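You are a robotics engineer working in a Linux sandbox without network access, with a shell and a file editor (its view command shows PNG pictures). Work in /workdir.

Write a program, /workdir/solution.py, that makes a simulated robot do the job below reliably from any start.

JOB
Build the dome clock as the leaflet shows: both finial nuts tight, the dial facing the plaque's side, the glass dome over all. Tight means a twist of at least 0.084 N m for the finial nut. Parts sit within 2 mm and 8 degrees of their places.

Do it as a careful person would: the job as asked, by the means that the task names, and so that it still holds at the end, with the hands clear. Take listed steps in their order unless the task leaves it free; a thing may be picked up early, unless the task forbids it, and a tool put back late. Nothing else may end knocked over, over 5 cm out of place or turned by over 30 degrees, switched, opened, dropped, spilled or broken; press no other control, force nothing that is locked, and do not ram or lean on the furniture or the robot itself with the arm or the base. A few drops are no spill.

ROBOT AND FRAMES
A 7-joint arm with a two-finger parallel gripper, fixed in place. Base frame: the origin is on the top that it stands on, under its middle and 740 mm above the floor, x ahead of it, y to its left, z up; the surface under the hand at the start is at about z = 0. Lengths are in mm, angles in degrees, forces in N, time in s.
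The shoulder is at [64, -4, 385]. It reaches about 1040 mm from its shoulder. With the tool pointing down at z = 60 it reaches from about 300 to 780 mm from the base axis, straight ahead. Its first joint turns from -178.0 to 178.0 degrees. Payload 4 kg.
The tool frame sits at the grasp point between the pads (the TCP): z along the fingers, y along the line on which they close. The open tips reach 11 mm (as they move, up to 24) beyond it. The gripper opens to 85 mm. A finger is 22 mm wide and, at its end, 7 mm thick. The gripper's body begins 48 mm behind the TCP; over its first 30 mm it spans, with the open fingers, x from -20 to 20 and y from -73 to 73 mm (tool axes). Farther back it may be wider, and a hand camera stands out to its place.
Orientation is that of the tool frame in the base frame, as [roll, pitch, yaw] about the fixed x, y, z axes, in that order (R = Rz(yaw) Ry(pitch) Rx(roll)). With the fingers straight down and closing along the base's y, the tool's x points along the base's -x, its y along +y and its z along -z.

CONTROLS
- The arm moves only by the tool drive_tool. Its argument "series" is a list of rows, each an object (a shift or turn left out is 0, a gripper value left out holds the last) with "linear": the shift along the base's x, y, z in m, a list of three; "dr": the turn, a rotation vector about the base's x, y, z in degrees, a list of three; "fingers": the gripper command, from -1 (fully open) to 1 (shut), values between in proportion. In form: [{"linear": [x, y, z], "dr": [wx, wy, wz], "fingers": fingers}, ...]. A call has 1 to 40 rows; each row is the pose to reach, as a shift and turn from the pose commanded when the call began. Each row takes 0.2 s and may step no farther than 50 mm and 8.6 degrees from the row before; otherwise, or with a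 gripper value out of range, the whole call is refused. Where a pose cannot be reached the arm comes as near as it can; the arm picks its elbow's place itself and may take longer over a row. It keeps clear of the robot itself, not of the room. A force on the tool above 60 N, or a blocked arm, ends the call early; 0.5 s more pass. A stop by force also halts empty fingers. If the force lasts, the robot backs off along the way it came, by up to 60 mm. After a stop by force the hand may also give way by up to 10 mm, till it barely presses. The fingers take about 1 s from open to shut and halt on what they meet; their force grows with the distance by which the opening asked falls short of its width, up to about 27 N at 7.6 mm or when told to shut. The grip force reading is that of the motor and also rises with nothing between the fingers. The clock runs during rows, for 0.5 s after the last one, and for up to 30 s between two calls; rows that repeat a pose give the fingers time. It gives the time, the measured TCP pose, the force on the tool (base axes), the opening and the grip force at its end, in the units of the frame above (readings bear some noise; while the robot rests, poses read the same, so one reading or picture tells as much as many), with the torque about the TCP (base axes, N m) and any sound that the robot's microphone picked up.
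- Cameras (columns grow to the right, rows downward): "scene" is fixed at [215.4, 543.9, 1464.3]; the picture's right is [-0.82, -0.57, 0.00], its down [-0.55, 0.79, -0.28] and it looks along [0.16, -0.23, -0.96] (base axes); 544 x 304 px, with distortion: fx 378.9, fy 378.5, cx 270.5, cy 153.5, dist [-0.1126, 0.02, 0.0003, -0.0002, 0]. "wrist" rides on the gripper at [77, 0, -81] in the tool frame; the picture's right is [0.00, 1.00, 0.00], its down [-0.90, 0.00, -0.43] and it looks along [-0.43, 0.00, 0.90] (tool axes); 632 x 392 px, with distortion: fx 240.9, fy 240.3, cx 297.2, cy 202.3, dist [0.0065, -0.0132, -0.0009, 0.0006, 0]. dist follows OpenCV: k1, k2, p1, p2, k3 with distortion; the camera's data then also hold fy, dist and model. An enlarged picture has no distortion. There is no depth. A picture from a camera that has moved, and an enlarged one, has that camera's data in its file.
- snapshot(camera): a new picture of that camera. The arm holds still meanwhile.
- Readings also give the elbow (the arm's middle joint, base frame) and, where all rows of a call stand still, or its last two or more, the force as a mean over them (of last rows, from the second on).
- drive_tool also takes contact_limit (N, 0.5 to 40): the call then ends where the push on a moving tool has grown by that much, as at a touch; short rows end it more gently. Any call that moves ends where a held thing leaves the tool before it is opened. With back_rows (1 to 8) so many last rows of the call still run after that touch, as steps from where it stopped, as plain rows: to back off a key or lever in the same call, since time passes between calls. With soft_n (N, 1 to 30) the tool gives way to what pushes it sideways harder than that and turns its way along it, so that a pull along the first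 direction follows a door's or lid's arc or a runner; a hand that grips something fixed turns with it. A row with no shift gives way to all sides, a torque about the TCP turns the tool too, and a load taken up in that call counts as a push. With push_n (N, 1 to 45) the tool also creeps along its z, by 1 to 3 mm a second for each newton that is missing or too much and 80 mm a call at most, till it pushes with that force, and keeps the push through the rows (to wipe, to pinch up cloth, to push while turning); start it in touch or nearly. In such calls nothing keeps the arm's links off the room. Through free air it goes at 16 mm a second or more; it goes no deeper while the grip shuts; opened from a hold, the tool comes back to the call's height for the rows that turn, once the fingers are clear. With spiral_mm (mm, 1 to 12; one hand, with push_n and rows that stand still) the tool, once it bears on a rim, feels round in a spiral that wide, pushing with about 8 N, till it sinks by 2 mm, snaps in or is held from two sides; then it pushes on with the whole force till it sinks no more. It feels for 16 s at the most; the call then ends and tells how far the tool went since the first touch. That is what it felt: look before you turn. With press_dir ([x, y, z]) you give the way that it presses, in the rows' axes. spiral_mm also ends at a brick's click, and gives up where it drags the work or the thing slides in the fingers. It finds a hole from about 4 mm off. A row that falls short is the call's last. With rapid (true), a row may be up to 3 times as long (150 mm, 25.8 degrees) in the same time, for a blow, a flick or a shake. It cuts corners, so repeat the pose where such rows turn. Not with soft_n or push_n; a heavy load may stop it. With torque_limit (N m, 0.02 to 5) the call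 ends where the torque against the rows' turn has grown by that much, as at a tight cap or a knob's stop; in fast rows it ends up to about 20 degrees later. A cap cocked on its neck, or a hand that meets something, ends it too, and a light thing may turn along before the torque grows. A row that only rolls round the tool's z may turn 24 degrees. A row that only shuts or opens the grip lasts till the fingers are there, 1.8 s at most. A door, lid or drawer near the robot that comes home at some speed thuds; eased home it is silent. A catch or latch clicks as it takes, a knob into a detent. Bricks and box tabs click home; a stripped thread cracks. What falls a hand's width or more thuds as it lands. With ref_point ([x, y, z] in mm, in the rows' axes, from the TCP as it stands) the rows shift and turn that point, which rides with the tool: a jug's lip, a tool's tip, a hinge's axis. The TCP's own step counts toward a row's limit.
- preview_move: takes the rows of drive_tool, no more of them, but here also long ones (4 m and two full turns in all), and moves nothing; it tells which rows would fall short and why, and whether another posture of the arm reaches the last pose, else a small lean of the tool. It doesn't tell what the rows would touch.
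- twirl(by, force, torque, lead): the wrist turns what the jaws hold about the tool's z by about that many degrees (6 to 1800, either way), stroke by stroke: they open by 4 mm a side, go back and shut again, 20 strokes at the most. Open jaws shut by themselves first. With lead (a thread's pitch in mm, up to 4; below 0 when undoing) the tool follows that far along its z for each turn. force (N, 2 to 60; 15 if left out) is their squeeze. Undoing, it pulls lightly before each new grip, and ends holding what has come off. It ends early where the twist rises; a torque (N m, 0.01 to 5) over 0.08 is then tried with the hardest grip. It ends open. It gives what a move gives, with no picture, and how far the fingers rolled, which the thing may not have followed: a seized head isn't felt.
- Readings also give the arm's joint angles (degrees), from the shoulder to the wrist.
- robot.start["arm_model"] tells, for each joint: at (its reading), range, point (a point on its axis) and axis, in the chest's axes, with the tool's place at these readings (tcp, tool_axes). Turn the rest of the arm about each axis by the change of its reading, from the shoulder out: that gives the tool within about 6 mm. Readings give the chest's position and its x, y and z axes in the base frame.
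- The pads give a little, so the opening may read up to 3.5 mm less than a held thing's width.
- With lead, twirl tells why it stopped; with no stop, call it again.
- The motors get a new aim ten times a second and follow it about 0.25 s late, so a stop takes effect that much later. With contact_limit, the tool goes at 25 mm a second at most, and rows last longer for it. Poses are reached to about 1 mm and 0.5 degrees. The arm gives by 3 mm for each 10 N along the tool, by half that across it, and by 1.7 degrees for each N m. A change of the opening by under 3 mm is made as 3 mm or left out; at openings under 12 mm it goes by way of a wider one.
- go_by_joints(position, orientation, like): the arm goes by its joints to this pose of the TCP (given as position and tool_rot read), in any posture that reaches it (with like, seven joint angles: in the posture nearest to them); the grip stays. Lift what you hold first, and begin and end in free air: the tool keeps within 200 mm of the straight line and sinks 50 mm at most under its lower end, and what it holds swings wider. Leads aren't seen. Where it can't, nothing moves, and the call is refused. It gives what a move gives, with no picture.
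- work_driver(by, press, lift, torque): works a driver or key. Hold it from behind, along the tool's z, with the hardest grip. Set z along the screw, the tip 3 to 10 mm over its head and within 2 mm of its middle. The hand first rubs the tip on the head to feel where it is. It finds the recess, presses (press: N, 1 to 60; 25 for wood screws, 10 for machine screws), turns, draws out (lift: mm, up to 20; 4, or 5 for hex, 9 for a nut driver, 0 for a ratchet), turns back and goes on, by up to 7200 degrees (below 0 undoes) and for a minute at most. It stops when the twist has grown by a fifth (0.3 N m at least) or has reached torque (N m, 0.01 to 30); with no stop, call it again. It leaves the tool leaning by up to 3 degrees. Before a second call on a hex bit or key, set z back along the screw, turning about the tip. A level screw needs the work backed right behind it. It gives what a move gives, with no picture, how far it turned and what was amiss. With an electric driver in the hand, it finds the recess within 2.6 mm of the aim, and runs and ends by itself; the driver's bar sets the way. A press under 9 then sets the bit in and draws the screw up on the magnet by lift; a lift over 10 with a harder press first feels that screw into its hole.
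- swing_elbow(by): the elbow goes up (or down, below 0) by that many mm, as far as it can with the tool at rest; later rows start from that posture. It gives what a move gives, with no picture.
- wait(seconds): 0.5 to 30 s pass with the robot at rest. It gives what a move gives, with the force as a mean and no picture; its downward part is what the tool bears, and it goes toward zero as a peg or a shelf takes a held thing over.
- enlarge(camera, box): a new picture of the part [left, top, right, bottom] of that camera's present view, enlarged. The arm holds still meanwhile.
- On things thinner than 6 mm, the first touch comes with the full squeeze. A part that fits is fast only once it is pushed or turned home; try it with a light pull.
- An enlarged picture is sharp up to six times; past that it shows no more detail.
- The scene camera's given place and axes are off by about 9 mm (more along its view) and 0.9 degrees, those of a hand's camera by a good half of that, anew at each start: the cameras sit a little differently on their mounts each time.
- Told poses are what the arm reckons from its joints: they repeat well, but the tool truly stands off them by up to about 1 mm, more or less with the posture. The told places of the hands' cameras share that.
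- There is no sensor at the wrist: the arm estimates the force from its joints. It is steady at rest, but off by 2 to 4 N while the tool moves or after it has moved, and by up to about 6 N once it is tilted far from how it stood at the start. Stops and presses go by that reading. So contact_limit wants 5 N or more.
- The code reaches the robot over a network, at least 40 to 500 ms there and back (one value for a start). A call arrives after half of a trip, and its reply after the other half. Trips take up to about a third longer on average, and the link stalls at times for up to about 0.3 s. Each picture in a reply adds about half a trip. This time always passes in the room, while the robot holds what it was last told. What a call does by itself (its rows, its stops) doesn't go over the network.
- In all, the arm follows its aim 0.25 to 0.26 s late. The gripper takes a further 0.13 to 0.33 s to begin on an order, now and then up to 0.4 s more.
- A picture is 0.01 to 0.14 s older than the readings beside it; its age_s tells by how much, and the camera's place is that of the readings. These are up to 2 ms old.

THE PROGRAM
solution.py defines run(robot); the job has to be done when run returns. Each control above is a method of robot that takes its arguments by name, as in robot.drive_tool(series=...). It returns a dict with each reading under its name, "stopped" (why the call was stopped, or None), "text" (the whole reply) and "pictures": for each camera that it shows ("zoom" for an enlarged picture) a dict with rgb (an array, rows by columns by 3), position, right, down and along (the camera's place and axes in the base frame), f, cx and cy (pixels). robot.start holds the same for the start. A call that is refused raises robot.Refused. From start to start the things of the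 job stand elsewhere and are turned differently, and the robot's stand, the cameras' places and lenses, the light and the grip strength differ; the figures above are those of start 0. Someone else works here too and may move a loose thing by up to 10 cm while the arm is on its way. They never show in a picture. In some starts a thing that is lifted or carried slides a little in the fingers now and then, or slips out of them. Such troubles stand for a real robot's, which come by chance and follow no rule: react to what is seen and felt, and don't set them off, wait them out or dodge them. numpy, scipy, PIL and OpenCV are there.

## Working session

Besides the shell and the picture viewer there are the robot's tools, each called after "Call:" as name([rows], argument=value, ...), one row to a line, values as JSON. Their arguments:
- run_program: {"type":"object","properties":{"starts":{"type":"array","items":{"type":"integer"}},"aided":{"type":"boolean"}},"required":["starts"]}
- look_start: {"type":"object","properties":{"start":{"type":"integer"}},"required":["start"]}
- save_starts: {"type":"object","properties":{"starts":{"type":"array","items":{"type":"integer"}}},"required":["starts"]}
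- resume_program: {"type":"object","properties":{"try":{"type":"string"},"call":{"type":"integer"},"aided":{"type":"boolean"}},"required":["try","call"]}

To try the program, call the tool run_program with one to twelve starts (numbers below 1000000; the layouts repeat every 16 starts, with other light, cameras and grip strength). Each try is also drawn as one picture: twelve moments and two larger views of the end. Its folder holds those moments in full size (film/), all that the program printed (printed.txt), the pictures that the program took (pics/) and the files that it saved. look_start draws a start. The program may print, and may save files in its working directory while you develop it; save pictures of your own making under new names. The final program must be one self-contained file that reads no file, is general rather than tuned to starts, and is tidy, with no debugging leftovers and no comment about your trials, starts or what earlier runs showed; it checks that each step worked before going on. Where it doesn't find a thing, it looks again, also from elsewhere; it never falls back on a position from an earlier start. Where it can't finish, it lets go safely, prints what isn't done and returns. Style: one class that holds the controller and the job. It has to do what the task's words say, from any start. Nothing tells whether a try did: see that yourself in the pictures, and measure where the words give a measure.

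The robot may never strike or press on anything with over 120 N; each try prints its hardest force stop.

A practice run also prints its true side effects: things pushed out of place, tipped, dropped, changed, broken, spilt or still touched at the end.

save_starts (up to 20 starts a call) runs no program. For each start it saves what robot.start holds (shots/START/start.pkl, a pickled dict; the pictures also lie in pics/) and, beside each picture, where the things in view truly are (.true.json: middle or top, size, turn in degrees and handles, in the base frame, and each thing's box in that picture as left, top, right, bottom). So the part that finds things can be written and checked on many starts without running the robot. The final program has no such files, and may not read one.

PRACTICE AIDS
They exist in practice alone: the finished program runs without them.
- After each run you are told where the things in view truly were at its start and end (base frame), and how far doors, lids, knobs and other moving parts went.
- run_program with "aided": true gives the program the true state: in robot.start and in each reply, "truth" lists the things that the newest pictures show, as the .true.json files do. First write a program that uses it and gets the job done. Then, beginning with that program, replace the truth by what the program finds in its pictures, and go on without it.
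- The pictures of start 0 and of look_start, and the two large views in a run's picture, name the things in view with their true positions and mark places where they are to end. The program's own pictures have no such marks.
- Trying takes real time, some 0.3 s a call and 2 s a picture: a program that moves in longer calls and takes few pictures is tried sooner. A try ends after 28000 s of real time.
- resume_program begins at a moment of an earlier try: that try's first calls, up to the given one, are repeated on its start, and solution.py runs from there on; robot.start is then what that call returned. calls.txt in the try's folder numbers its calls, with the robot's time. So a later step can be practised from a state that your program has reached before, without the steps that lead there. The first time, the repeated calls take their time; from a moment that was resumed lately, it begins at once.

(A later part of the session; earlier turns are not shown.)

```bash
cd /workdir && cat dev/p4b.py; sed -n 1,250p dev/p5.py
```

```text
def find_hole(ball, views, others):
    """The likeliest direction of a ball's hole, and how plainly the views show its rims there."""
    count = 4000
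    tilt = np.arccos(np.linspace(-0.999, 0.9, count))
    axes = Rotation.from_euler("yz", np.column_stack([tilt, 2.39996 * np.arange(count)])).as_matrix().transpose(0, 2, 1)
    around = np.array([heading(degrees) for degrees in range(0, 360, 18)])
    rims = np.concatenate([radius * around - depth * Z for radius, depth in ((4, 7.5), (2.9, 7.5), (2.1, 6.7))]) @ axes
    along = np.tile(np.cross(Z, around), (3, 1)) @ axes
    scores = np.zeros(count)
    for view in views:
        middle = carry(fit(BALL.shape, ball, [view], others, (1, 0.5, 0.25), (1, 1, 1, 0.1, 0.1, 0.1))[0], 7.5 * Z)
        eye = unit(view.pose[:3, 3] - middle)
        pixels, depth, normal = (values.reshape(count, 60, -1) for values in
                                 edge_geometry(view, shift(middle), rims.reshape(-1, 3), along.reshape(-1, 3)))
        scale = view.f / depth.mean()
        smooth = channels(view, 0.35 * scale)
        detail = (channels(view, 0.1 * scale) - smooth) / (smooth[..., :1] + 25)
        step = np.linalg.norm(np.subtract(*(sample(detail, pixels + s * 0.16 * scale * normal) for s in SIDES)), axis=-1)
        facing = (-axes[:, 2] @ eye > 0.15)[:, None] | ((rims @ eye > 0) & (np.arange(60) < 20))
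        length = np.linalg.norm(np.cross(along, eye), axis=-1) * facing * (np.linalg.norm(np.cross(rims, eye), axis=-1) < 8)
        scores += np.sum(length * (step ** 2 / (step ** 2 + 0.05 ** 2) - 0.3), axis=1)
    return -axes[scores.argmax(), 2], scores.max()


# -------------------------------------------------------------------------------------- gripping

LEANS = np.arange(-40, 70, 2)


@lru_cache(None)
def grips(kind):
    """The ways to hold a kind of thing: its pose in the hand, its width there, and how poor a grip that is."""
    ways = []
    for (point, across, width, depths), pitch, offset in product(kind.holds, range(-170, 171, 5), (0, 3.5, -3.5, 7, -7)):
        for depth, skew in product(depths, (0, 18, -18) if kind is NUT else (0,)):
            hold = (shift(offset, 0, fingertip(width) - depth) @ turn(Y, 180 + pitch) @ turn(X, skew)
                    @ turn(Z, 90 - across) @ shift(-point))
            x, y, z = carry(hold, kind.shape.cloud).T
            askew = 0.17 * abs(skew)
            if not np.any((abs(x) < 12) & (abs(y) > (width + askew) / 2 + 1.5) & (z < fingertip(width) + 1)):
                cost = (0.2 * offset ** 2 + 12 * (depths[0] / depth - 1) + 0.1 * abs(pitch) + 3 * abs(skew)
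                        + 20 * (width != kind.holds[0][2]))
                ways.append(Record(hold=hold, point=point, width=width + askew, pitch=pitch, cost=cost))
    return ways


def coaxial(grip):
    """Whether a grip holds a thing so that the wrist turns it about its own axis."""
    return abs(grip.hold[0, 3]) < 1.5 and angle(grip.hold[:3, 2], -Z) < 4


def lowest(shape, T):
    return (shape.corners @ T[2, :3]).min() + T[2, 3]


@lru_cache(None)
def undersides(width):
    """For each lean of the tool, which way is up in the hand, and how far the hand reaches down as it lets go."""
    tools = [pointing(0, lean) for lean in LEANS]
    return np.array([T[2, :3] for T in tools]), np.array([lowest(hand(round(width)), T) for T in tools])


def releases(kind, grip):
    """For each lean of the tool, how badly a held thing would stand if set down so, and the TCP's height for that."""
    ups, hand_bottom = undersides(grip.width)
    bottom = (carry(grip.hold, kind.shape.corners) @ ups.T).min(axis=0)
    tilt = np.degrees(np.arccos(np.clip(ups @ grip.hold[:3, 2], -1, 1)))
    drop = np.maximum(bottom - hand_bottom + 1.3, 0.5)
    cost = np.where(tilt < kind.settles, 30 * tilt / max(kind.settles, 1), 100 + np.maximum(np.abs(tilt - 80) / 2, 4 * (tilt - 100)))
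    if kind is CREST:
        cost = 100 + 3 * np.abs(tilt - 90)
    return cost + 4 * drop ** 2 + 0.1 * np.abs(LEANS), drop - bottom


# ------------------------------------------------------------------------------------ the worker

SEEN, SURE = 0.22, 0.35  # shares of the edges of a model that have to be confirmed
EMPTY = 1.0
MARGIN = 12.0
LOOSE_TOP, ALL_TOP = 84.0, 292.0
SIGHT = unit([-0.57, 0, 0.82])
TORQUES, STROKE, PITCH = [0.125] * 17 + [0.105] * 13, 150, 0.8
DOME_ENTRY = 6.1
LEVEL = (30, 30, 0.05, 0.02, 0.02, 15)


class Thing:
    """Something on the table. Its seat is its pose on the clock's base, once it has been put there."""

    def __init__(self, kind, pose):
        self.kind, self.pose, self.seat = kind, pose, None
        self.staged = False


class Clockmaker:
    """Controls the arm and builds the clock."""

    def __init__(self, robot):
        self.robot = robot
        self.held = self.grip = None
        self.read(robot.start)
        self.lenses = robot.start["pictures"]
        self.lens = self.lenses["wrist"]
        self.mount = inverse(self.tool) @ camera_pose(self.lens)
        self.mounts = []
        self.correction = self.mat = np.eye(4)
        self.table, self.wall = np.array([-np.inf, np.inf]), np.inf
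        self.things = [Thing(STAND, np.eye(4))]
        self.floor = 0.0
        self.lost, self.shunned = [], []
        self.dice = np.random.default_rng(1)

    # ------------------------------------------------------------------------------- moving

    def read(self, reply, aim=None):
        """Takes in a reply. The aim is the pose that the arm is now told to hold, if it got there."""
        self.tool = shift(reply["position"])
        self.tool[:3, :3] = Rotation.from_euler("xyz", reply["tool_rot"], degrees=True).as_matrix()
        self.gap = reply["finger_gap"]
        self.joints = np.array(reply["joint angles"], float)
        self.force = np.array(reply["contact_force"], float)
        stopped = reply.get("stopped")
        if aim is not None and not stopped and np.linalg.norm(aim[:3, 3] - self.tool[:3, 3]) > 5:
            stopped = "it fell short"
        if stopped and aim is not None:
            self.shunned.append(aim)
        self.aim = self.tool if stopped or aim is None else aim
        thing = self.held
        if thing and (stopped or self.gap > EMPTY):
            thing.pose = self.tool @ self.grip.hold
        if thing and self.gap <= EMPTY:
            self.held = self.grip = None
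            self.lose(thing)
            raise Trouble(f"the {thing.kind.name} slipped out of the fingers")
        return stopped

    def glide(self, goal, step=25.0, **options):
        """Moves the tool along a straight line. Returns why it was stopped, if it was."""
        way, rotation = goal[:3, 3] - self.aim[:3, 3], twist(self.aim, goal)
        count = min(38, int(max(np.linalg.norm(way) / step, np.linalg.norm(rotation) / 6)) + 1)
        shares = np.minimum(np.arange(1, count + 3) / count, 1)
        rows = [{"linear": (way * s / 1000).tolist(), "dr": (rotation * s).tolist()} for s in shares]
        return self.read(self.robot.drive_tool(series=rows, **options), goal)

    def lower(self, goal, step):
        """Glides until the tool touches something. The force reading is rough, so a touch has to be felt twice."""
        return self.glide(goal, step, contact_limit=7) and self.glide(goal, step, contact_limit=7)

    def misgivings(self, T):
        """A cost for a pose of the tool that is like those which it has failed to get to."""
        return 40 * sum(np.linalg.norm((T - U)[:2, 3]) < 30 and np.abs(T - U)[:3, :3].max() < 0.3 for U in self.shunned)

    def rise(self, height, step=25.0):
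        self.check(self.glide(shift(Z * height) @ self.aim, step))

    def withdraw(self):
        """Rises until the fingers can open and shut freely."""
        cloud = self.obstacles()
        for height in range(0, 240, 15):
            if all(self.clear(shift(Z * height) @ self.aim, gap, cloud, grip=self.grip, leeway=np.inf) for gap in (10, 50, 85)):
                break
        if height:
            self.glide(shift(Z * height) @ self.aim)

    def open_to(self, gap):
        if abs(gap - self.gap) > 1.5:
            self.read(self.robot.drive_tool(series=[{"fingers": float(np.clip(1 - gap / 42.5, -1, 1))}]), self.aim)

    def obstacles(self, but=()):
        """Points on everything that the hand has to keep clear of."""
        return np.concatenate([carry(thing.pose, thing.kind.shape.cloud) for thing in self.things
                               if thing is not self.held and thing not in but])

    def over_table(self, points, margin):
        """Which points lie over the known part of the table, grown by a margin, and short of the wall behind it."""
        local = carry(inverse(self.mat), points)[..., :2]
        return np.all((local > self.table[0] - margin) & (local < self.table[1] + margin), axis=-1) & (local[..., 1] < self.wall)

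    def bodies(self, tool, gap, grip):
        """The model, the pose and the corners of the hand, and of the held thing if its grip is given."""
        bodies = [(hand(round(gap)), tool)] + ([(self.held.kind.shape, tool @ grip.hold)] if grip else [])
        return [(shape, T, carry(T, shape.corners)) for shape, T in bodies]

    def overstep(self, corners):
        """How far some points stick out of the room that the hand may use."""
        local = carry(inverse(self.mat), corners)[:, :2]
        off_table = np.maximum(self.table[0] - local, local - self.table[1]).max() - 100
        near_arm = np.minimum(85 - np.linalg.norm((corners - SHOULDER)[:, :2], axis=1), corners[:, 2] - 90).max()
        return max(off_table, near_arm, local[:, 1].max() - self.wall, self.floor - corners[:, 2].min())

    def clear(self, tool, gap, cloud, margin=MARGIN, below=MARGIN, grip=None, leeway=0.0):
        """Whether the hand, and the held thing if its grip is given, can come straight down to a pose."""
        return not any(np.any(corners[:, 2] - below < self.support(corners, 2)) or self.overstep(corners) > leeway
                       or touches(shape, T, cloud, margin, below) for shape, T, corners in self.bodies(tool, gap, grip))

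    def stand_off(self, T, cloud):
        """Where to rise from a pose or to come down to it: at the pose itself or, close to the robot, farther out."""
        out = (T[:3, 3] - SHOULDER) * [1, 1, 0]
        for _ in range(int(190 - np.linalg.norm(out)) // 10 if T[2, 3] < 150 else 0):
            farther = shift(10 * unit(out) + 4 * Z) @ T
            if not self.clear(farther, self.gap, cloud, 1, 1, self.grip, np.inf):
                break
            T = farther
        return T

    def station(self, joints, tool):
        """A pose that the arm may pass on its way, with the joint angles there."""
        overstep = max(self.overstep(corners) for _, _, corners in self.bodies(tool, self.gap, self.grip))
        return Record(joints=joints, tool=tool, overstep=overstep)

    def lifts(self, T, joints, cloud):
        """The clear stations straight above a pose, as high as the arm rises with ease."""
        stations, allowed = [], np.maximum(excess(joints) + 2, -3)
        for height in np.arange(0, max(520 - T[2, 3], 1), 25):
            above = shift(Z * height) @ T
            joints, previous = nudged(joints, above), joints
            strain = np.max(excess(joints) - allowed)
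            awkward = strain > 0 or np.abs(joints - previous).max() > 25 or joints[5] * previous[5] < 25
            if strain > 8 or awkward and stations and stations[-1].overstep <= 0:
                break
            if self.clear(above, self.gap, cloud, grip=self.grip, leeway=np.inf):
                stations.append(self.station(joints, above))
        least = min((station.overstep for station in stations), default=0)
        return [station for station in stations if station.overstep <= max(least + 3, 0)]

    def passage(self, a, b, cloud, margin=MARGIN):
        """Whether the arm stays clear while its joints go straight from one station to another."""
        leeway = max(a.overstep, b.overstep, -5) + 5
        count = np.abs(b.joints - a.joints).max() / 3 + np.linalg.norm(b.tool[:3, 3] - a.tool[:3, 3]) / 12
        for share in np.arange(1, count + 2) * 0.618034 % 1:
            elbow, wrist, tool = limbs(a.joints + share * (b.joints - a.joints))
            if not (self.clear(tool, self.gap, cloud, margin, margin, self.grip, leeway) and passes(elbow, wrist, cloud)):
                return False
        return True

    def direct(self, ups, downs, cloud):
        """The lowest pair of stations, one out of each of two lists, with a clear passage between them."""
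        for level in sorted(station.tool[2, 3] for station in ups + downs):
            pair = [next((s for s in stations if s.tool[2, 3] >= level), stations[-1]) for stations in (ups, downs)]
            if self.passage(*pair, cloud):
                return pair

    def detour(self, ups, downs, cloud):
        """A clear way from one of some stations to one of some others, by stations picked at random."""
        def apart(a, b):
            return np.linalg.norm(a.joints - b.joints)

        vias = []
        for first, second, elbow, lean, last in self.dice.uniform([-120, -20, 45, -15, -160], [80, 45, 125, 50, 160], (250, 5)):
            joints = np.array([first, second, 0, elbow, 0, 180 - second - elbow - lean, last])
            tool = limbs(joints)[2]
            if excess(joints).max() < 0 and self.clear(tool, self.gap, cloud, grip=self.grip):
                vias.append(self.station(joints, tool))
        trees = [[[station] for station in stations[::-3]] for stations in (ups, downs)]
        for via in sorted(vias, key=lambda via: apart(via, ups[-1]) + apart(via, downs[-1])):
            links = [next((way + [via] for way in sorted(tree, key=lambda way: apart(way[-1], via))[:4]
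                           if self.passage(way[-1], via, cloud)), None) for tree in trees]
            if all(links):
                return links[0] + links[1][-2::-1]
            for tree, link in zip(trees, links):
                tree += [link] if link else []

    def follow(self, start, way, cloud):
        """Rises by way of a pose to the first of some stations and passes the others. Tells whether the arm complied."""
        for T in (start, way[0].tool):
            stopped = np.linalg.norm(T[:3, 3] - self.aim[:3, 3]) > 1.5 and self.glide(T)
            if stopped:
                self.check("force" in stopped and stopped)
                return False
        way = [self.station(nudged(self.joints, self.aim), self.aim)] + way[1:]
        if not self.passage(way[0], way[1], cloud, MARGIN - 4):
            return False
        for joints in np.concatenate([legs(a.joints, b.joints) for a, b in zip(way, way[1:])]):
            tool = limbs(joints)[2]
            orientation = Rotation.from_matrix(tool[:3, :3]).as_euler("xyz", degrees=True)
            try:
                reply = self.robot.go_by_joints(position=tool[:3, 3].tolist(), orientation=orientation.tolist(),
                                                like=joints.tolist())
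            except self.robot.Refused:
                return False
            self.check(self.read(reply, tool))
        return True

    def travel(self, goal):
        """Goes up, across and down to a pose, clear of everything that is known."""
        cloud = self.obstacles()
        end = self.stand_off(goal, cloud)
        for setbacks in range(6):
            start, joints = self.stand_off(self.aim, cloud), posture(end, self.joints)[0]
            ups = self.lifts(start, self.joints, cloud)[:1 if setbacks % 2 else None]
            downs = [] if joints is None else self.lifts(end, joints, cloud)
            way = ups and downs and (setbacks < 2 and self.direct(ups, downs, cloud) or self.detour(ups, downs, cloud))
            if way and self.follow(start, way, cloud):
                for T in [goal] if end is goal else [end, goal]:
                    self.check(self.glide(T))
                return
            if not way and not setbacks % 2:
                break
        self.shunned.append(goal)
        raise NoWay("there is no clear way for the arm")

    def reach(self, goal):
        """Travels to a pose if there is a clear way to it, and tells whether there was."""
        try:
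            self.travel(goal)
        except NoWay:
            return False
        return True

    def check(self, stopped):
        if stopped:
            raise Trouble(f"a move was stopped: {stopped}")

    # ------------------------------------------------------------------------------ looking

    def picture(self, box=None, camera="wrist"):
        """An undistorted view of a box of a camera's picture, or of all of it."""
        height, width = self.lenses[camera]["rgb"].shape[:2]
        box = [0, 0, width, height] if box is None else [int(v) for v in box]
        shot = self.robot.enlarge(camera=camera, box=box)["pictures"]["zoom"]
        told = camera_pose(shot)
        on_hand = camera == "wrist"
```

```bash
cd /workdir && sed -n 251,509p dev/p5.py
```

```text
        if on_hand:
            self.mounts.append(inverse(self.tool) @ told)
            self.tool = told @ inverse(self.mount)
        return Record(rgb=np.asarray(shot["rgb"]), told=told, pose=told @ self.correction if on_hand else told,
                      f=shot["f"], centre=np.array([shot["cx"], shot["cy"]]),
                      blockers=[(hand(round(self.gap), False), self.tool, 0.8)] if on_hand else [])

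    def close_up(self, place, size):
        """An enlarged view of what lies within some distance of a place."""
        lens = Record(pose=self.tool @ self.mount @ self.correction, f=self.lens["f"],
                      centre=np.array([self.lens["cx"], self.lens["cy"]]))
        pixel, depth = project(lens, place)
        whole = np.array(self.lens["rgb"].shape[1::-1])
        half = whole * np.clip(size * lens.f / depth / whole[1], 1 / 12, 1 / 2)
        pixel = np.clip(pixel, half, whole - half)
        return self.picture(np.r_[pixel - half, pixel + half])

    def look(self, place, size, count, slant, distance, but=(), seen=()):
        """Enlarged views of a place from several sides, if possible at a slant from the vertical and at a distance."""
        cloud, others = self.obstacles(), self.others(*but)
        target = place + size / 3 * np.array([[0, 0, 0], X, -X, Y, -Y])
        options = []
        for towards, lean, farther in product(range(0, 360, 15), range(-40, 61, 10), (1, 1.25, 1.6)):
            T = pointing(towards, lean)
            sight = T[:3, :3] @ SIGHT
            T = placed(T, place - farther * distance * sight - T[:3, :3] @ self.mount[:3, 3])
            cost = abs(angle(sight, -Z) - slant) + 30 * (farther - 1) + 0.2 * max(lean, 0)
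            if cost < 60:
                joints, awkward = posture(T, self.joints)
                options += [(cost + 0.3 * awkward, T, sight, joints)] * (joints is not None)
        views, apart, failures = [], 1.6 * slant * np.sin(np.pi / max(count, 3)), 0
        while options and len(views) < count and failures < 8:
            sights = [place - view.pose[:3, 3] for view in [*seen, *views]]
            options.sort(key=lambda o: -o[0] - 0.03 * np.abs(o[3] - self.joints).sum() - self.misgivings(o[1])
                         - sum(max(0.0, apart - angle(o[2], sight)) for sight in sights))
            while options:
                _, T, _, _ = options.pop()
                eye = carry(T, self.mount[:3, 3])
                if (self.clear(T, self.gap, cloud, grip=self.grip)
                        and not any(hidden(target, eye, shape, at).sum() > 1 for shape, at, _ in others)):
                    if self.reach(T):
                        views.append(self.close_up(place, size))
                    else:
                        failures += 1
                    break
        return views

    def overlook(self, place, towards, height=340):
        """Takes the hand high over a place, or as near to that as it comes with ease. Tells whether it got there."""
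        out = (np.asarray(place) - SHOULDER) * [1, 1, 0]
        place = SHOULDER * [1, 1, 0] + unit(out) * np.clip(np.linalg.norm(out), 310, 620) + Z * height
        poses = [pointing(towards + extra, 0, place) for extra in (0, 15, -15, 30, -30)]
        poses.sort(key=lambda T: posture(T, self.joints)[1] + angle(T[:3, 0], heading(towards)) / 2)
        return any(self.reach(T) for T in poses)

    def survey(self):
        """Pictures of the whole work place from above everything on it."""
        stations = [(x, -50 * s, 90 * s) for s in SIDES for x in (-260, 0, 260)] + [(-100, 0, 0), (100, 0, 180)]
        stations = [(carry(self.mat, [x, y, 0]), bearing(self.mat[:3, 0]) + towards) for x, y, towards in stations]
        stations.sort(key=lambda station: wrap(station[1] - bearing(station[0] - SHOULDER)))
        views, aside = [], self.dice.uniform(-25, 25, 3) * [1, 1, 0]
        self.floor = ALL_TOP
        for place, towards in stations:
            if self.overlook(place + aside, towards):
                views += [self.picture(box) for box in self.tiles()]
        self.floor = 0.0
        return views

    def get_bearings(self):
        """Finds the work mat, surveys the table and calibrates the hand camera. Returns the views of the survey."""
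        self.floor = ALL_TOP
        self.open_to(85)
        wide = [self.picture(camera="scene"), self.picture()]
        away = shift(SHOULDER) @ turn(Z, min(MAST - 15 - self.joints[0], 0)) @ shift(-SHOULDER)
        self.glide(shift(Z * (360 - self.aim[2, 3])) @ away @ self.aim)
        centre = find_mat(wide)[0][:3, 3]
        for extra in (120, 0, -120):
            self.overlook(centre, bearing(centre - SHOULDER) + extra, 360)
            wide.append(self.picture())
        self.mat, self.wood = find_mat(wide)
        views = wide[2:] + self.survey()
        mount = np.mean(self.mounts[:4] + self.mounts[4::4], axis=0)
        self.mount = frame(mount[:3, 0], mount[:3, 2], mount[:3, 3])
        self.correction, spots = calibrate(views)
        self.table = np.percentile((spots - self.mat[:2, 3]) @ self.mat[:2, :2], [0.3, 99.7], axis=0)
        for view in views:
            view.pose = view.told @ self.correction
        self.sight_fingers(views[6::4])
        return views

    def sight_fingers(self, views):
        """Refines the hand camera's calibration by where some views show the wide open fingers."""
        camera = self.mount @ self.correction
        fits = [fit(TIPS, np.eye(4), [Record(rgb=view.rgb, f=view.f, centre=view.centre, pose=camera, blockers=[])],
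                    (), (2, 1.2, 0.7, 0.35, 0.2), (3, 3, 3, 0.01, 0.01, 0.01), count=400) for view in views]
        offsets = [T[:3, 3] * [1, 0, 1] for T, share, _ in fits if share > 0.4]
        if len(offsets) > 2:
            self.correction = inverse(self.mount) @ shift(-np.median(offsets, axis=0)) @ camera

    def tiles(self):
        """The whole picture of the hand camera, and three boxes that show its clear part twice as large."""
        height, width = self.lens["rgb"].shape[:2]
        corners = [(0, 0.08 * height), (0.45 * width, 0.08 * height), (0.22 * width, 0.4 * height)]
        return [None] + [(x, y, x + width / 2, y + height / 2) for x, y in corners]

    # ------------------------------------------------------------------------ knowing the place

    def others(self, *but):
        """The known things that may hide something, as models, poses and margins."""
        return [(thing.kind.shape, thing.pose, -0.5 if thing.kind in BOARDS else 1.0) for thing in self.things
                if thing is not self.held and thing not in but]

    def support(self, points, margin=0.0):
        """The height of what things would lie on at some points: the table or a board."""
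        height = np.zeros(np.shape(points)[:-1])
        for thing in self.things:
            if thing.kind in BOARDS:
                local = np.abs(carry(inverse(thing.pose), points)[..., :2])
                height[np.all(local < thing.kind.shape.hulls[0].high[:2] + margin, axis=-1)] = BOARD_TOP
        return height

    def the(self, kind):
        """The one thing of a kind."""
        for thing in self.things:
            if thing.kind is kind:
                return thing
        raise Trouble(f"the {kind.name} has not been found")

    def clock(self):
        """The base and the parts that are seated on it."""
        return [thing for thing in self.things if thing.seat is not None]

    def missing(self):
        """The kinds of the parts whose places aren't known, one for each part."""
        kinds = [BASE] + [kind for kind, _ in STEPS]
        for thing in self.things:
            if thing.kind in kinds:
                kinds.remove(thing.kind)
        return kinds

    def standing(self, kind, T, views):
        """The pose of a thing that stands level near pose T, and the share of its edges that the views confirm."""
        views = best_views(views, carry(T, kind.shape.middle), self.others())
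        return fit(kind.shape, T, views, self.others(), (6, 3, 1.5, 0.8), LEVEL, count=300)[:2]

    def find_boards(self, views):
        """Finds the two boards, and the parts that stand in their holders."""
        points = grid(-420, 421, -138, 139, 3.0, BOARD_TOP, self.mat)
        scores = consensus(views, "wood", self.wood, points, self.others())
        for board in BOARDS:
            a, b = board.shape.hulls[0].high[:2]
            options = []
            for T in patches(scores, points, lambda x, y: np.maximum(abs(x) - a, abs(y) - b), 10, range(-90, 90, 4)):
                for spin in (0, 180):
                    pose, share = self.standing(board, T @ turn(Z, spin), views)
                    parts = [(part, *self.standing(part, pose @ at, views)) for owner, part, at in HOLDERS if owner is board]
                    options.append((share + np.mean([part[2] for part in parts]), pose, parts))
            _, pose, parts = max(options, key=lambda option: option[0])
            self.things += [Thing(board, pose)] + [Thing(part, T) for part, T, share in parts if share > SEEN]
            scores[self.support(points) > 0] = -1

    def find_leaflet(self, views):
        points = grid(-520, 520, -480, 480, 3.0, 0, self.mat)
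        scores = consensus(views, "paper", self.wood, points, self.others())
        guesses = patches(scores, points, lambda x, y: np.maximum(abs(x) - 212, np.where(y < 20, -y, 99)), 20,
                          range(-40, 41, 2))
        pose, _ = max((self.standing(LEAFLET, T, views) for T in guesses), key=lambda option: option[1])
        self.things.append(Thing(LEAFLET, pose))
        self.wall = carry(inverse(self.mat) @ pose, LEAFLET.shape.corners)[:, 1].max()

    def find_dome(self, views, points):
        """Looks for the dome by its knob."""
        points = points + DOME.holds[0][0]
        scores = consensus(views, "brass", self.wood, points, self.others())
        options = [self.standing(DOME, T, views) for T in patches(scores, points, lambda x, y: np.hypot(x, y) - 11, 10, [0])]
        pose, share = max(options, key=lambda option: option[1])
        if share > SEEN:
            self.things.append(Thing(DOME, pose))

    def find_base(self, views, points):
        """Looks for the clock's base by its brass plate and its plaque."""
        points = points + Z * PLATE_TOP
        scores = consensus(views, "brass", self.wood, points, self.others())
        for T in patches(scores, points, lambda x, y: np.hypot(x, y) - 48, 12, [0]):
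            T = self.standing(BASE, T, views)[0]
            ring = np.array([[T[:3, 3] + 63 * heading(degrees) + 8 * Z for degrees in range(360)]])
            plaque = ndimage.uniform_filter1d(consensus(views, "brass", self.wood, ring)[0], 33, mode="wrap").argmax()
            pose, share = self.standing(BASE, shift(T[:3, 3]) @ turn(Z, plaque + 90), views)
            if share > SEEN:
                self.things.append(Thing(BASE, pose))
                self.things[-1].seat = np.eye(4)
                return

    def find_clock(self):
        """Finds the base again after it has been moved, with all that is on it."""
        base, clock = self.the(BASE), self.clock()
        self.floor = 50 + max(-lowest(thing.kind.shape, OVER @ thing.pose) for thing in clock)
        views = self.look(base.pose[:3, 3], 190, 4, 22, 450, but=self.things)
        self.floor = 0.0
        rest = [thing for thing in self.things if thing not in clock]
        self.things = list(rest)
        self.find_base(views, grid(-200, 200, -200, 200, 2.5, 0, base.pose))
        found, self.things = self.clock(), rest + clock
        if found:
            self.note(base, found[0].pose)

    def blobs(self, views, points, colour):
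        """Where the views agree on a colour that no known thing explains, as middles and areas, largest first."""
        scores = consensus(views, colour, self.wood, points + (7 + self.support(points))[..., None] * Z, self.others())
        scores[~self.over_table(points, 15)] = -1
        labels, count = ndimage.label(ndimage.gaussian_filter(scores, 0.8) > -0.3)
        cell = np.linalg.norm(points[0, 1] - points[0, 0]) ** 2
        found = [(points[labels == label].mean(axis=0), np.sum(labels == label) * cell) for label in range(1, count + 1)
                 if scores[labels == label].max() > 0]
        return sorted((blob for blob in found if blob[1] > 45), key=lambda blob: -blob[1])

    def identify(self, spot, kinds, size):
        """Looks closely at a spot and notes which of some kinds of thing is there."""
        views = self.look(spot + (0.4 * size + self.support(spot)) * Z, size, 3, 40, 215)
        spots = [spot + Z * height for height in {float(self.support(spot, 12 * s)) for s in SIDES}]
        found = len(views) > 1 and recognise(kinds, spots, views, self.others(), self.wood)
        if found and found.share > (SURE - 0.04 if found.kind is COLUMN else SEEN):
            if found.kind in (BALL, PLINTH, COLUMN) and found.pose[2, 2] < 0:
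                found.pose = found.pose @ shift(2 * found.kind.shape.middle) @ OVER
            self.things.append(Thing(found.kind, found.pose))
            return self.things[-1]

    def scan(self, views, points):
        """Looks for the missing parts wherever the views show something new, within a grid of points on the table."""
        if BASE in self.missing():
            self.find_base(views, points)
        if DOME in self.missing():
            self.find_dome(views, points)
        empty = [np.full(3, np.inf)]
        self.floor = LOOSE_TOP
        for colour in ["brass"] * 3 + ["ivory"]:
            if any(kind.colour == colour for kind in self.missing()):
                for spot, area in self.blobs(views, points, colour)[:20]:
                    kinds = [kind for kind in dict.fromkeys(self.missing()) if kind not in (BASE, DOME)
                             and kind.colour == colour and (kind is COLUMN or 0.33 * kind.shape.radius ** 2 < area)]
                    size = 8 + 1.3 * max((kind.shape.radius for kind in kinds), default=0)
                    if kinds and cdist([spot], empty).min() > 5 and not self.identify(spot, kinds, size):
                        empty.append(spot)
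        self.floor = 0.0

    def whole_table(self):
        return grid(-620, 620, -480, 480, 2.5, 0, self.mat)

    def take_stock(self):
        """Finds everything on the table, with further surveys if something is missing."""
        if len(self.things) == 1:
            views = self.get_bearings()
            self.find_leaflet(views)
            self.find_base(views, self.whole_table())
            self.find_boards(views)
            self.scan(views, self.whole_table())
        for _ in range(2):
            if self.missing():
                self.scan(self.survey(), self.whole_table())
```

```bash
cd /workdir && cat dev/p6.py
```

```text
    def search(self):
        """Looks for the missing parts around the places where something was lost, and then all over the table."""
        while self.lost:
            place = self.lost.pop() * [1, 1, 0]
            if self.missing():
                self.withdraw()
                self.open_to(85)
                self.floor = 200.0 if DOME in self.missing() else LOOSE_TOP
                views = self.look(place, 150, 4, 22, 400, but=self.things)
                self.scan(views, grid(-170, 170, -170, 170, 2.5, 0, shift(place)))
        if self.missing():
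            self.withdraw()
            self.open_to(85)
            self.scan(self.survey(), self.whole_table())

    def lose(self, thing):
        """Forgets where a thing is, but not where to begin the search for it."""
        self.things.remove(thing)
        self.lost.append(carry(thing.pose, thing.kind.shape.middle))

    def loose(self, kind):
        """The loose part of a kind that is nearest to the hand, after a search if need be."""
        if not any(thing.kind is kind and thing.seat is None for thing in self.things):
            self.search()
        for thing in sorted(self.things, key=lambda thing: np.linalg.norm(thing.pose[:3, 3] - self.tool[:3, 3])):
            if thing.kind is kind and thing.seat is None:
                return thing
        raise Trouble(f"no {kind.name} was found")

    def note(self, thing, pose):
        """Notes a new pose of a thing; what is seated on it goes along."""
        change, thing.pose = pose @ inverse(thing.pose), pose
        for other in self.things:
            if other.seat is not None and other.kind.host is thing.kind:
                self.note(other, change @ other.pose)

    def refit(self, thing, views, reach, slack, enough=SEEN):
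        """Corrects the pose of a thing by some views, and tells whether they show it."""
        slack = (*slack[:5], slack[5] if thing.kind.period else 0.01)
        others = self.others(thing) + ([(self.held.kind.shape, self.tool @ self.grip.hold, 1.0)] if self.held else [])

        def settle(T):
            return fit(thing.kind.shape, T, views, others, np.geomspace(reach, 0.2, 5), slack)

        pose, share, length = settle(thing.pose)
        if share < 0.4 and reach >= 2:
            rivals = [settle(shift(1.3 * reach * heading(degrees)) @ thing.pose) for degrees in range(0, 360, 45)]
            rival = max(rivals, key=lambda result: result[1] * result[2])
            if rival[1] > max(0.3, share + 0.08):
                pose, share, length = rival
        seen = share > enough and length > 10
        if seen:
            self.note(thing, pose)
        return seen

    # ------------------------------------------------------------------------------- planning

    def access(self, kind, grip, pose, cloud, rise):
        """How hard it is to have the hand on a thing at a pose and to rise from there, with the opening to use."""
        tool = pose @ inverse(grip.hold)
        joints, awkward = posture(tool, self.joints)
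        best = Record(cost=np.inf)
        if joints is None or posture(shift(Z * rise) @ tool, joints)[0] is None or not passes(*limbs(joints)[:2], cloud):
            return best
        own = carry(pose, kind.shape.cloud)
        if kind is NUT and pose[2, 3] > 80:
            awkward += abs(joints[6] - STROKE / 2)
        for penalty, play, margin in ((30, 6, 1), (12, 9, 2), (0, 9, 4)):
            gap = max(grip.width + play, 13)
            margin -= 0.8 * (grip is self.grip)  # what is in the hand never lies there quite as planned
            if not (all(self.clear(tool, opening, cloud, margin, 1.0) for opening in (gap, grip.width))
                    and not touches(hand(round(gap)), tool, own, 1.0, 1.0)):
                break
            best = Record(cost=penalty + 0.3 * awkward + self.misgivings(tool), tool=tool, pose=pose, gap=gap, grip=grip)
        return best

    def goal(self, kind, seat):
        """The pose in which a part is to sit, given its seat on the base."""
        host = self.the(kind.host)
        return host.pose @ inverse(host.seat) @ seat

    def placing(self, kind, grip, seat, cloud):
        """The best way to put a part, held with some grip, on its seat, and from how high it has to drop there."""
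        best = Record(cost=np.inf)
        if kind is NUT and not coaxial(grip) or angle(grip.hold[:3, 2], -Z) > 62:
            return best
        for drop in kind.drops:
            for pose in kind.variants(shift(Z * drop) @ self.goal(kind, seat)) if 3 * drop < best.cost else ():
                way = self.access(kind, grip, pose, cloud, kind.entry + 25)
                way.cost, way.drop = way.cost + 3 * drop, drop
                best = min(best, way, key=lambda way: way.cost)
        return best

    def choose_grip(self, thing, estimate, outlook):
        """The best way to pick a thing up. What follows is judged by a quick estimate and by a thorough outlook."""
        kind, cloud = thing.kind, self.obstacles(but=[thing])
        poses = np.array(kind.variants(thing.pose))
        options = []
        for grip in grips(kind):
            bound = grip.cost + estimate(grip)
            tools = poses @ inverse(grip.hold)
            bottoms = (tools[:, 2, :3] @ hand(round(grip.width)).corners.T).min(axis=1) + tools[:, 2, 3]
            above = (bottoms > self.support(thing.pose[:3, 3], -8) + 1) & (tools[:, 2, 2] < -0.3) & (bound < np.inf)
            options += [(bound + 30 * abs(tools[i, 2, 1]) + self.dice.random(), grip, poses[i]) for i in np.nonzero(above)[0]]
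        best, outlooks = Record(cost=np.inf), {}
        for bound, grip, pose in sorted(options, key=lambda option: option[0]):
            if bound > best.cost - 15 or len(outlooks) > 40:
                break
            if outlooks.get(id(grip), 0) < np.inf:
                way = self.access(kind, grip, pose, cloud, 50)
                if bound + way.cost < best.cost:
                    if id(grip) not in outlooks:
                        outlooks[id(grip)] = outlook(grip, cloud)
                    way.cost += bound + outlooks[id(grip)]
                    best = min(best, way, key=lambda way: way.cost)
        return best

    def hindrance(self, points, but=()):
        """How much the hand would be hindered in handling a part from all sides at each of some places on the table."""
        out, cloud = np.linalg.norm((points - SHOULDER)[:, :2], axis=1), self.obstacles(but)[::4]
        space = np.min([(cdist(points[:, :2], part[:, :2]) - 0.7 * np.minimum(part[:, 2], 150)).min(axis=1)
                        for part in np.array_split(cloud, 40)], axis=0)
        awkward = 0.25 * np.abs(out - 450) + 0.8 * np.maximum(bearing((points - SHOULDER).T) - 55, 0)
        return np.where(self.over_table(points, -70) & (out > 330) & (out < 640), awkward + np.maximum(90 - space, 0), np.inf)

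    def free_spots(self):
        """Places on the table with room all around, the best first."""
        points = grid(-100, 700, -600, 700, 20).reshape(-1, 3)
        return points[np.argsort(self.hindrance(points) + 10 * self.dice.random(len(points)))]

    # ------------------------------------------------------------------------------- handling

    def stereo(self, place, size):
        """Close views of a place from where the hand is and, if there is room, from a little to the side before."""
        here, cloud, views = self.aim, self.obstacles(), []
        for side in SIDES:
            aside = shift(Z * 15) @ here @ shift(0, 45 * side, 0)
            if all(self.clear(shift(Z * 15) @ here @ shift(0, step * side, 0), self.gap, cloud, 5, 5, self.grip)
                   for step in (9, 18, 27, 36, 45)) and posture(aside, self.joints)[0] is not None:
                self.rise(15)
                self.check(self.glide(aside))
                views.append(self.close_up(place, size))
                self.check(self.glide(shift(Z * 15) @ here))
                self.check(self.glide(here))
                break
        return views + [self.close_up(place, size)]

    def grasp(self, thing, way):
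        """Closes the fingers on a thing, after a last look at where it is."""
        if way.cost == np.inf:
            raise Trouble(f"the hand cannot get at the {thing.kind.name}")
        kind, grip, thing.pose = thing.kind, way.grip, way.pose
        self.withdraw()
        self.open_to(way.gap)
        self.travel(shift(Z * 25) @ way.tool)
        views = self.stereo(carry(thing.pose, kind.shape.middle), kind.shape.radius + 6)
        level = thing.pose[2, 2] > 0.9998
        seen = self.refit(thing, views, 2.5, (3, 3, 0.7, 0.1, 0.1, 5) if level or kind is BALL else (3, 3, 1, 4, 4, 4))
        if not seen:
            self.lose(thing)
            raise Trouble(f"the {kind.name} is no longer where it was")
        tool = thing.pose @ inverse(grip.hold)
        tool[2, 3] = max(tool[2, 3], way.tool[2, 3] - 0.5)
        self.check(self.lower(shift(Z * 15) @ tool, 5))
        self.check(self.lower(tool, 3))
        ground = self.support(thing.pose[:3, 3])
        if carry(thing.pose, grip.point)[2] < ground + 3.5:  # a thin plate needs the fingertips on its support
            self.check(self.glide(shift(Z * (ground - 1.2 - lowest(hand(round(grip.width)), tool))) @ tool, 1))
        self.open_to(0)
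        if not max(grip.width - 4.5, EMPTY) < self.gap < grip.width + 2.5:
            self.open_to(way.gap)
            self.lose(thing)
            raise Trouble(f"the fingers missed the {kind.name}")
        self.held, self.grip = thing, Record(hold=inverse(self.tool) @ thing.pose, width=grip.width)

    def pick(self, thing, way):
        self.grasp(thing, way)
        self.rise(22, 4)
        self.sight_held()

    def sight_held(self):
        """Measures how the held thing lies in the hand, where it may have slid. Returns the view."""
        kind, expected = self.held.kind, self.tool @ self.grip.hold
        view = self.close_up(carry(expected, kind.shape.middle) - 4 * Z, kind.shape.radius + 10)
        pitch = 0.01 if kind is BALL else 1.0

        def settle(T, play):
            return fit(kind.shape, T, [view], self.others(), np.geomspace(0.6 + play / 3, 0.2, 5),
                       (play, 0.6, play, 0.5 * pitch, 4 * play * pitch, 0.5 * pitch), expected, axes=self.tool[:3, :3])

        pose, share, length = settle(expected, 0.7)
        if share < 0.4 or np.linalg.norm(pose[:3, 3] - expected[:3, 3]) > 1.5:
            pivot = self.tool @ shift(Z * (fingertip(self.grip.width) - 4))
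            starts = [pivot @ shift(x, 0, z) @ turn(Y, tilt) @ inverse(pivot) @ expected
                      for x, z, tilt in product((0, 4, -4), (0, 4, -4, 8), (0,) if kind is BALL else (0, 12, -12))]
            pose, share, length = max((settle(T, 5) for T in starts), key=lambda result: result[1] * result[2])
        if share < SEEN or length < 10:
            raise Trouble(f"the {kind.name} is not seen in the fingers")
        self.grip.hold = inverse(self.tool) @ pose
        return view

    def let_go(self, gap):
        """Opens the fingers and rises clear of what they held."""
        self.held = self.grip = None
        self.open_to(gap)
        self.rise(25, 5)

    def resting_place(self):
        """The best way to put the held thing on a free spot, as upright as the hand can.

        A crest that is held flat goes on a post instead, where the hand can take it at a slant.
        """
        kind, cloud = self.held.kind, self.obstacles()
        flat = kind is CREST and self.grip.width > 30
        spots = [carry(self.the(LEFT_BOARD).pose, PEDESTAL)] if flat else self.free_spots()[:40:3]
        costs, heights = releases(kind, self.grip)
        best = Record(cost=np.inf)
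        for i in np.argsort(costs)[:1 if flat else 30]:
            for rank, spot in enumerate(spots):
                for towards in range(0, 360, 20) if costs[i] + 4 * rank < best.cost - 15 else ():
                    pose = pointing(towards, LEANS[i], Z * (heights[i] + self.support(spot))) @ self.grip.hold
                    pose = shift(spot - carry(pose, kind.shape.middle) * [1, 1, 0]) @ pose
                    way = self.access(kind, self.grip, pose, cloud, 50)
                    way.cost, way.spot = way.cost + costs[i] + 4 * rank, spot
                    if flat and way.cost < best.cost:
                        way.cost += self.choose_grip(Thing(kind, pose), lambda grip: 3 * abs(grip.pitch), lambda *_: 0).cost
                    best = min(best, way, key=lambda way: way.cost)
        if best.cost == np.inf:
            raise Trouble(f"there is no place to set the {kind.name} down")
        return best

    def set_down(self):
        """Sets the held thing down and sees how it came to rest."""
        thing, kind, way = self.held, self.held.kind, self.resting_place()
        self.travel(shift(Z * 15) @ way.tool)
        if self.lower(way.tool, 2) and self.tool[2, 3] > way.tool[2, 3] + 6:
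            raise Trouble(f"something is in the way of the {kind.name}")
        self.let_go(way.gap + 4)
        self.withdraw()
        self.open_to(85)
        if kind is not DOME:
            self.things.remove(thing)
            self.floor = LOOSE_TOP
            thing = self.identify(way.spot, [kind], 8 + 1.3 * kind.shape.radius)
            self.floor = 0.0
        if thing:
            thing.staged = True
        else:
            self.lost.append(way.spot)
            self.search()

    def examine_ball(self, ball):
        """Looks all around a ball for its hole. One that shows no hole stands on it."""
        self.open_to(85)
        middle = carry(ball.pose, 7.5 * Z)
        views = self.look(middle, 12, 2, 35, 135, but=[ball]) + self.look(middle, 12, 6, 75, 135, but=[ball])
        if not self.refit(ball, views, 1.5, (2, 2, 0.7, 0.01, 0.01, 0.01)):
            self.lose(ball)
            raise Trouble("the ball is no longer where it was")
        middle = carry(ball.pose, 7.5 * Z)
        hole, plainness = find_hole(ball.pose, views, self.others(ball))
        ball.pose = shift(middle) @ swing(-Z, hole if plainness > 12 else -Z) @ shift(-7.5 * Z)

    def staging(self, thing):
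        """The best way to pick a thing up in order to set it down elsewhere."""
        return self.choose_grip(thing, lambda grip: releases(thing.kind, grip)[0].min(), lambda *_: 50)

    def make_room(self, thing):
        """Sets aside a loose part that keeps the hand from a thing."""
        options = []
        for other in list(self.things):
            distance = np.linalg.norm(other.pose[:2, 3] - thing.pose[:2, 3])
            if other is not thing and other.kind.holds and other.seat is None and distance < 260:
                self.things.remove(other)
                helps = self.staging(thing).cost < np.inf
                self.things.append(other)
                if helps or distance < 45 + other.kind.shape.radius and not other.staged:
                    options.append((distance - 300 * helps, other))
        for _, other in sorted(options, key=lambda option: option[0]):
            way = self.staging(other)
            if way.cost < np.inf:
                self.pick(other, way)
                return self.set_down()
        raise Trouble(f"the hand cannot get at the {thing.kind.name}")

    def fetch(self, kind, seat):
        """Takes a part of a kind with a grip that serves to put it on its seat, by way of a free spot if need be."""
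        for _ in range(6):
            thing = self.loose(kind)
            if kind is BALL and (thing.staged or self.hindrance(thing.pose[None, :3, 3], [thing])[0] < 35):
                thing.staged = True
                self.examine_ball(thing)
            upright = angle(thing.pose[:3, 2], Z) < 3 and (kind is not BALL or thing.staged)
            direct = staging = Record(cost=np.inf)
            if upright or kind in (CARRIER, CREST):
                direct = self.choose_grip(thing, lambda grip: 0.4 * abs(grip.pitch),
                                          lambda grip, cloud: self.placing(kind, grip, seat, cloud).cost)
            if direct.cost > 70 and not (thing.staged and direct.cost < np.inf):
                staging = self.staging(thing)
            if min(direct.cost, staging.cost) == np.inf:
                self.make_room(thing)
                continue
            self.pick(thing, direct if direct.cost < staging.cost else staging)
            if direct.cost < staging.cost:
                return thing
            self.set_down()
        raise Trouble(f"the {kind.name} could not be turned upright")
```

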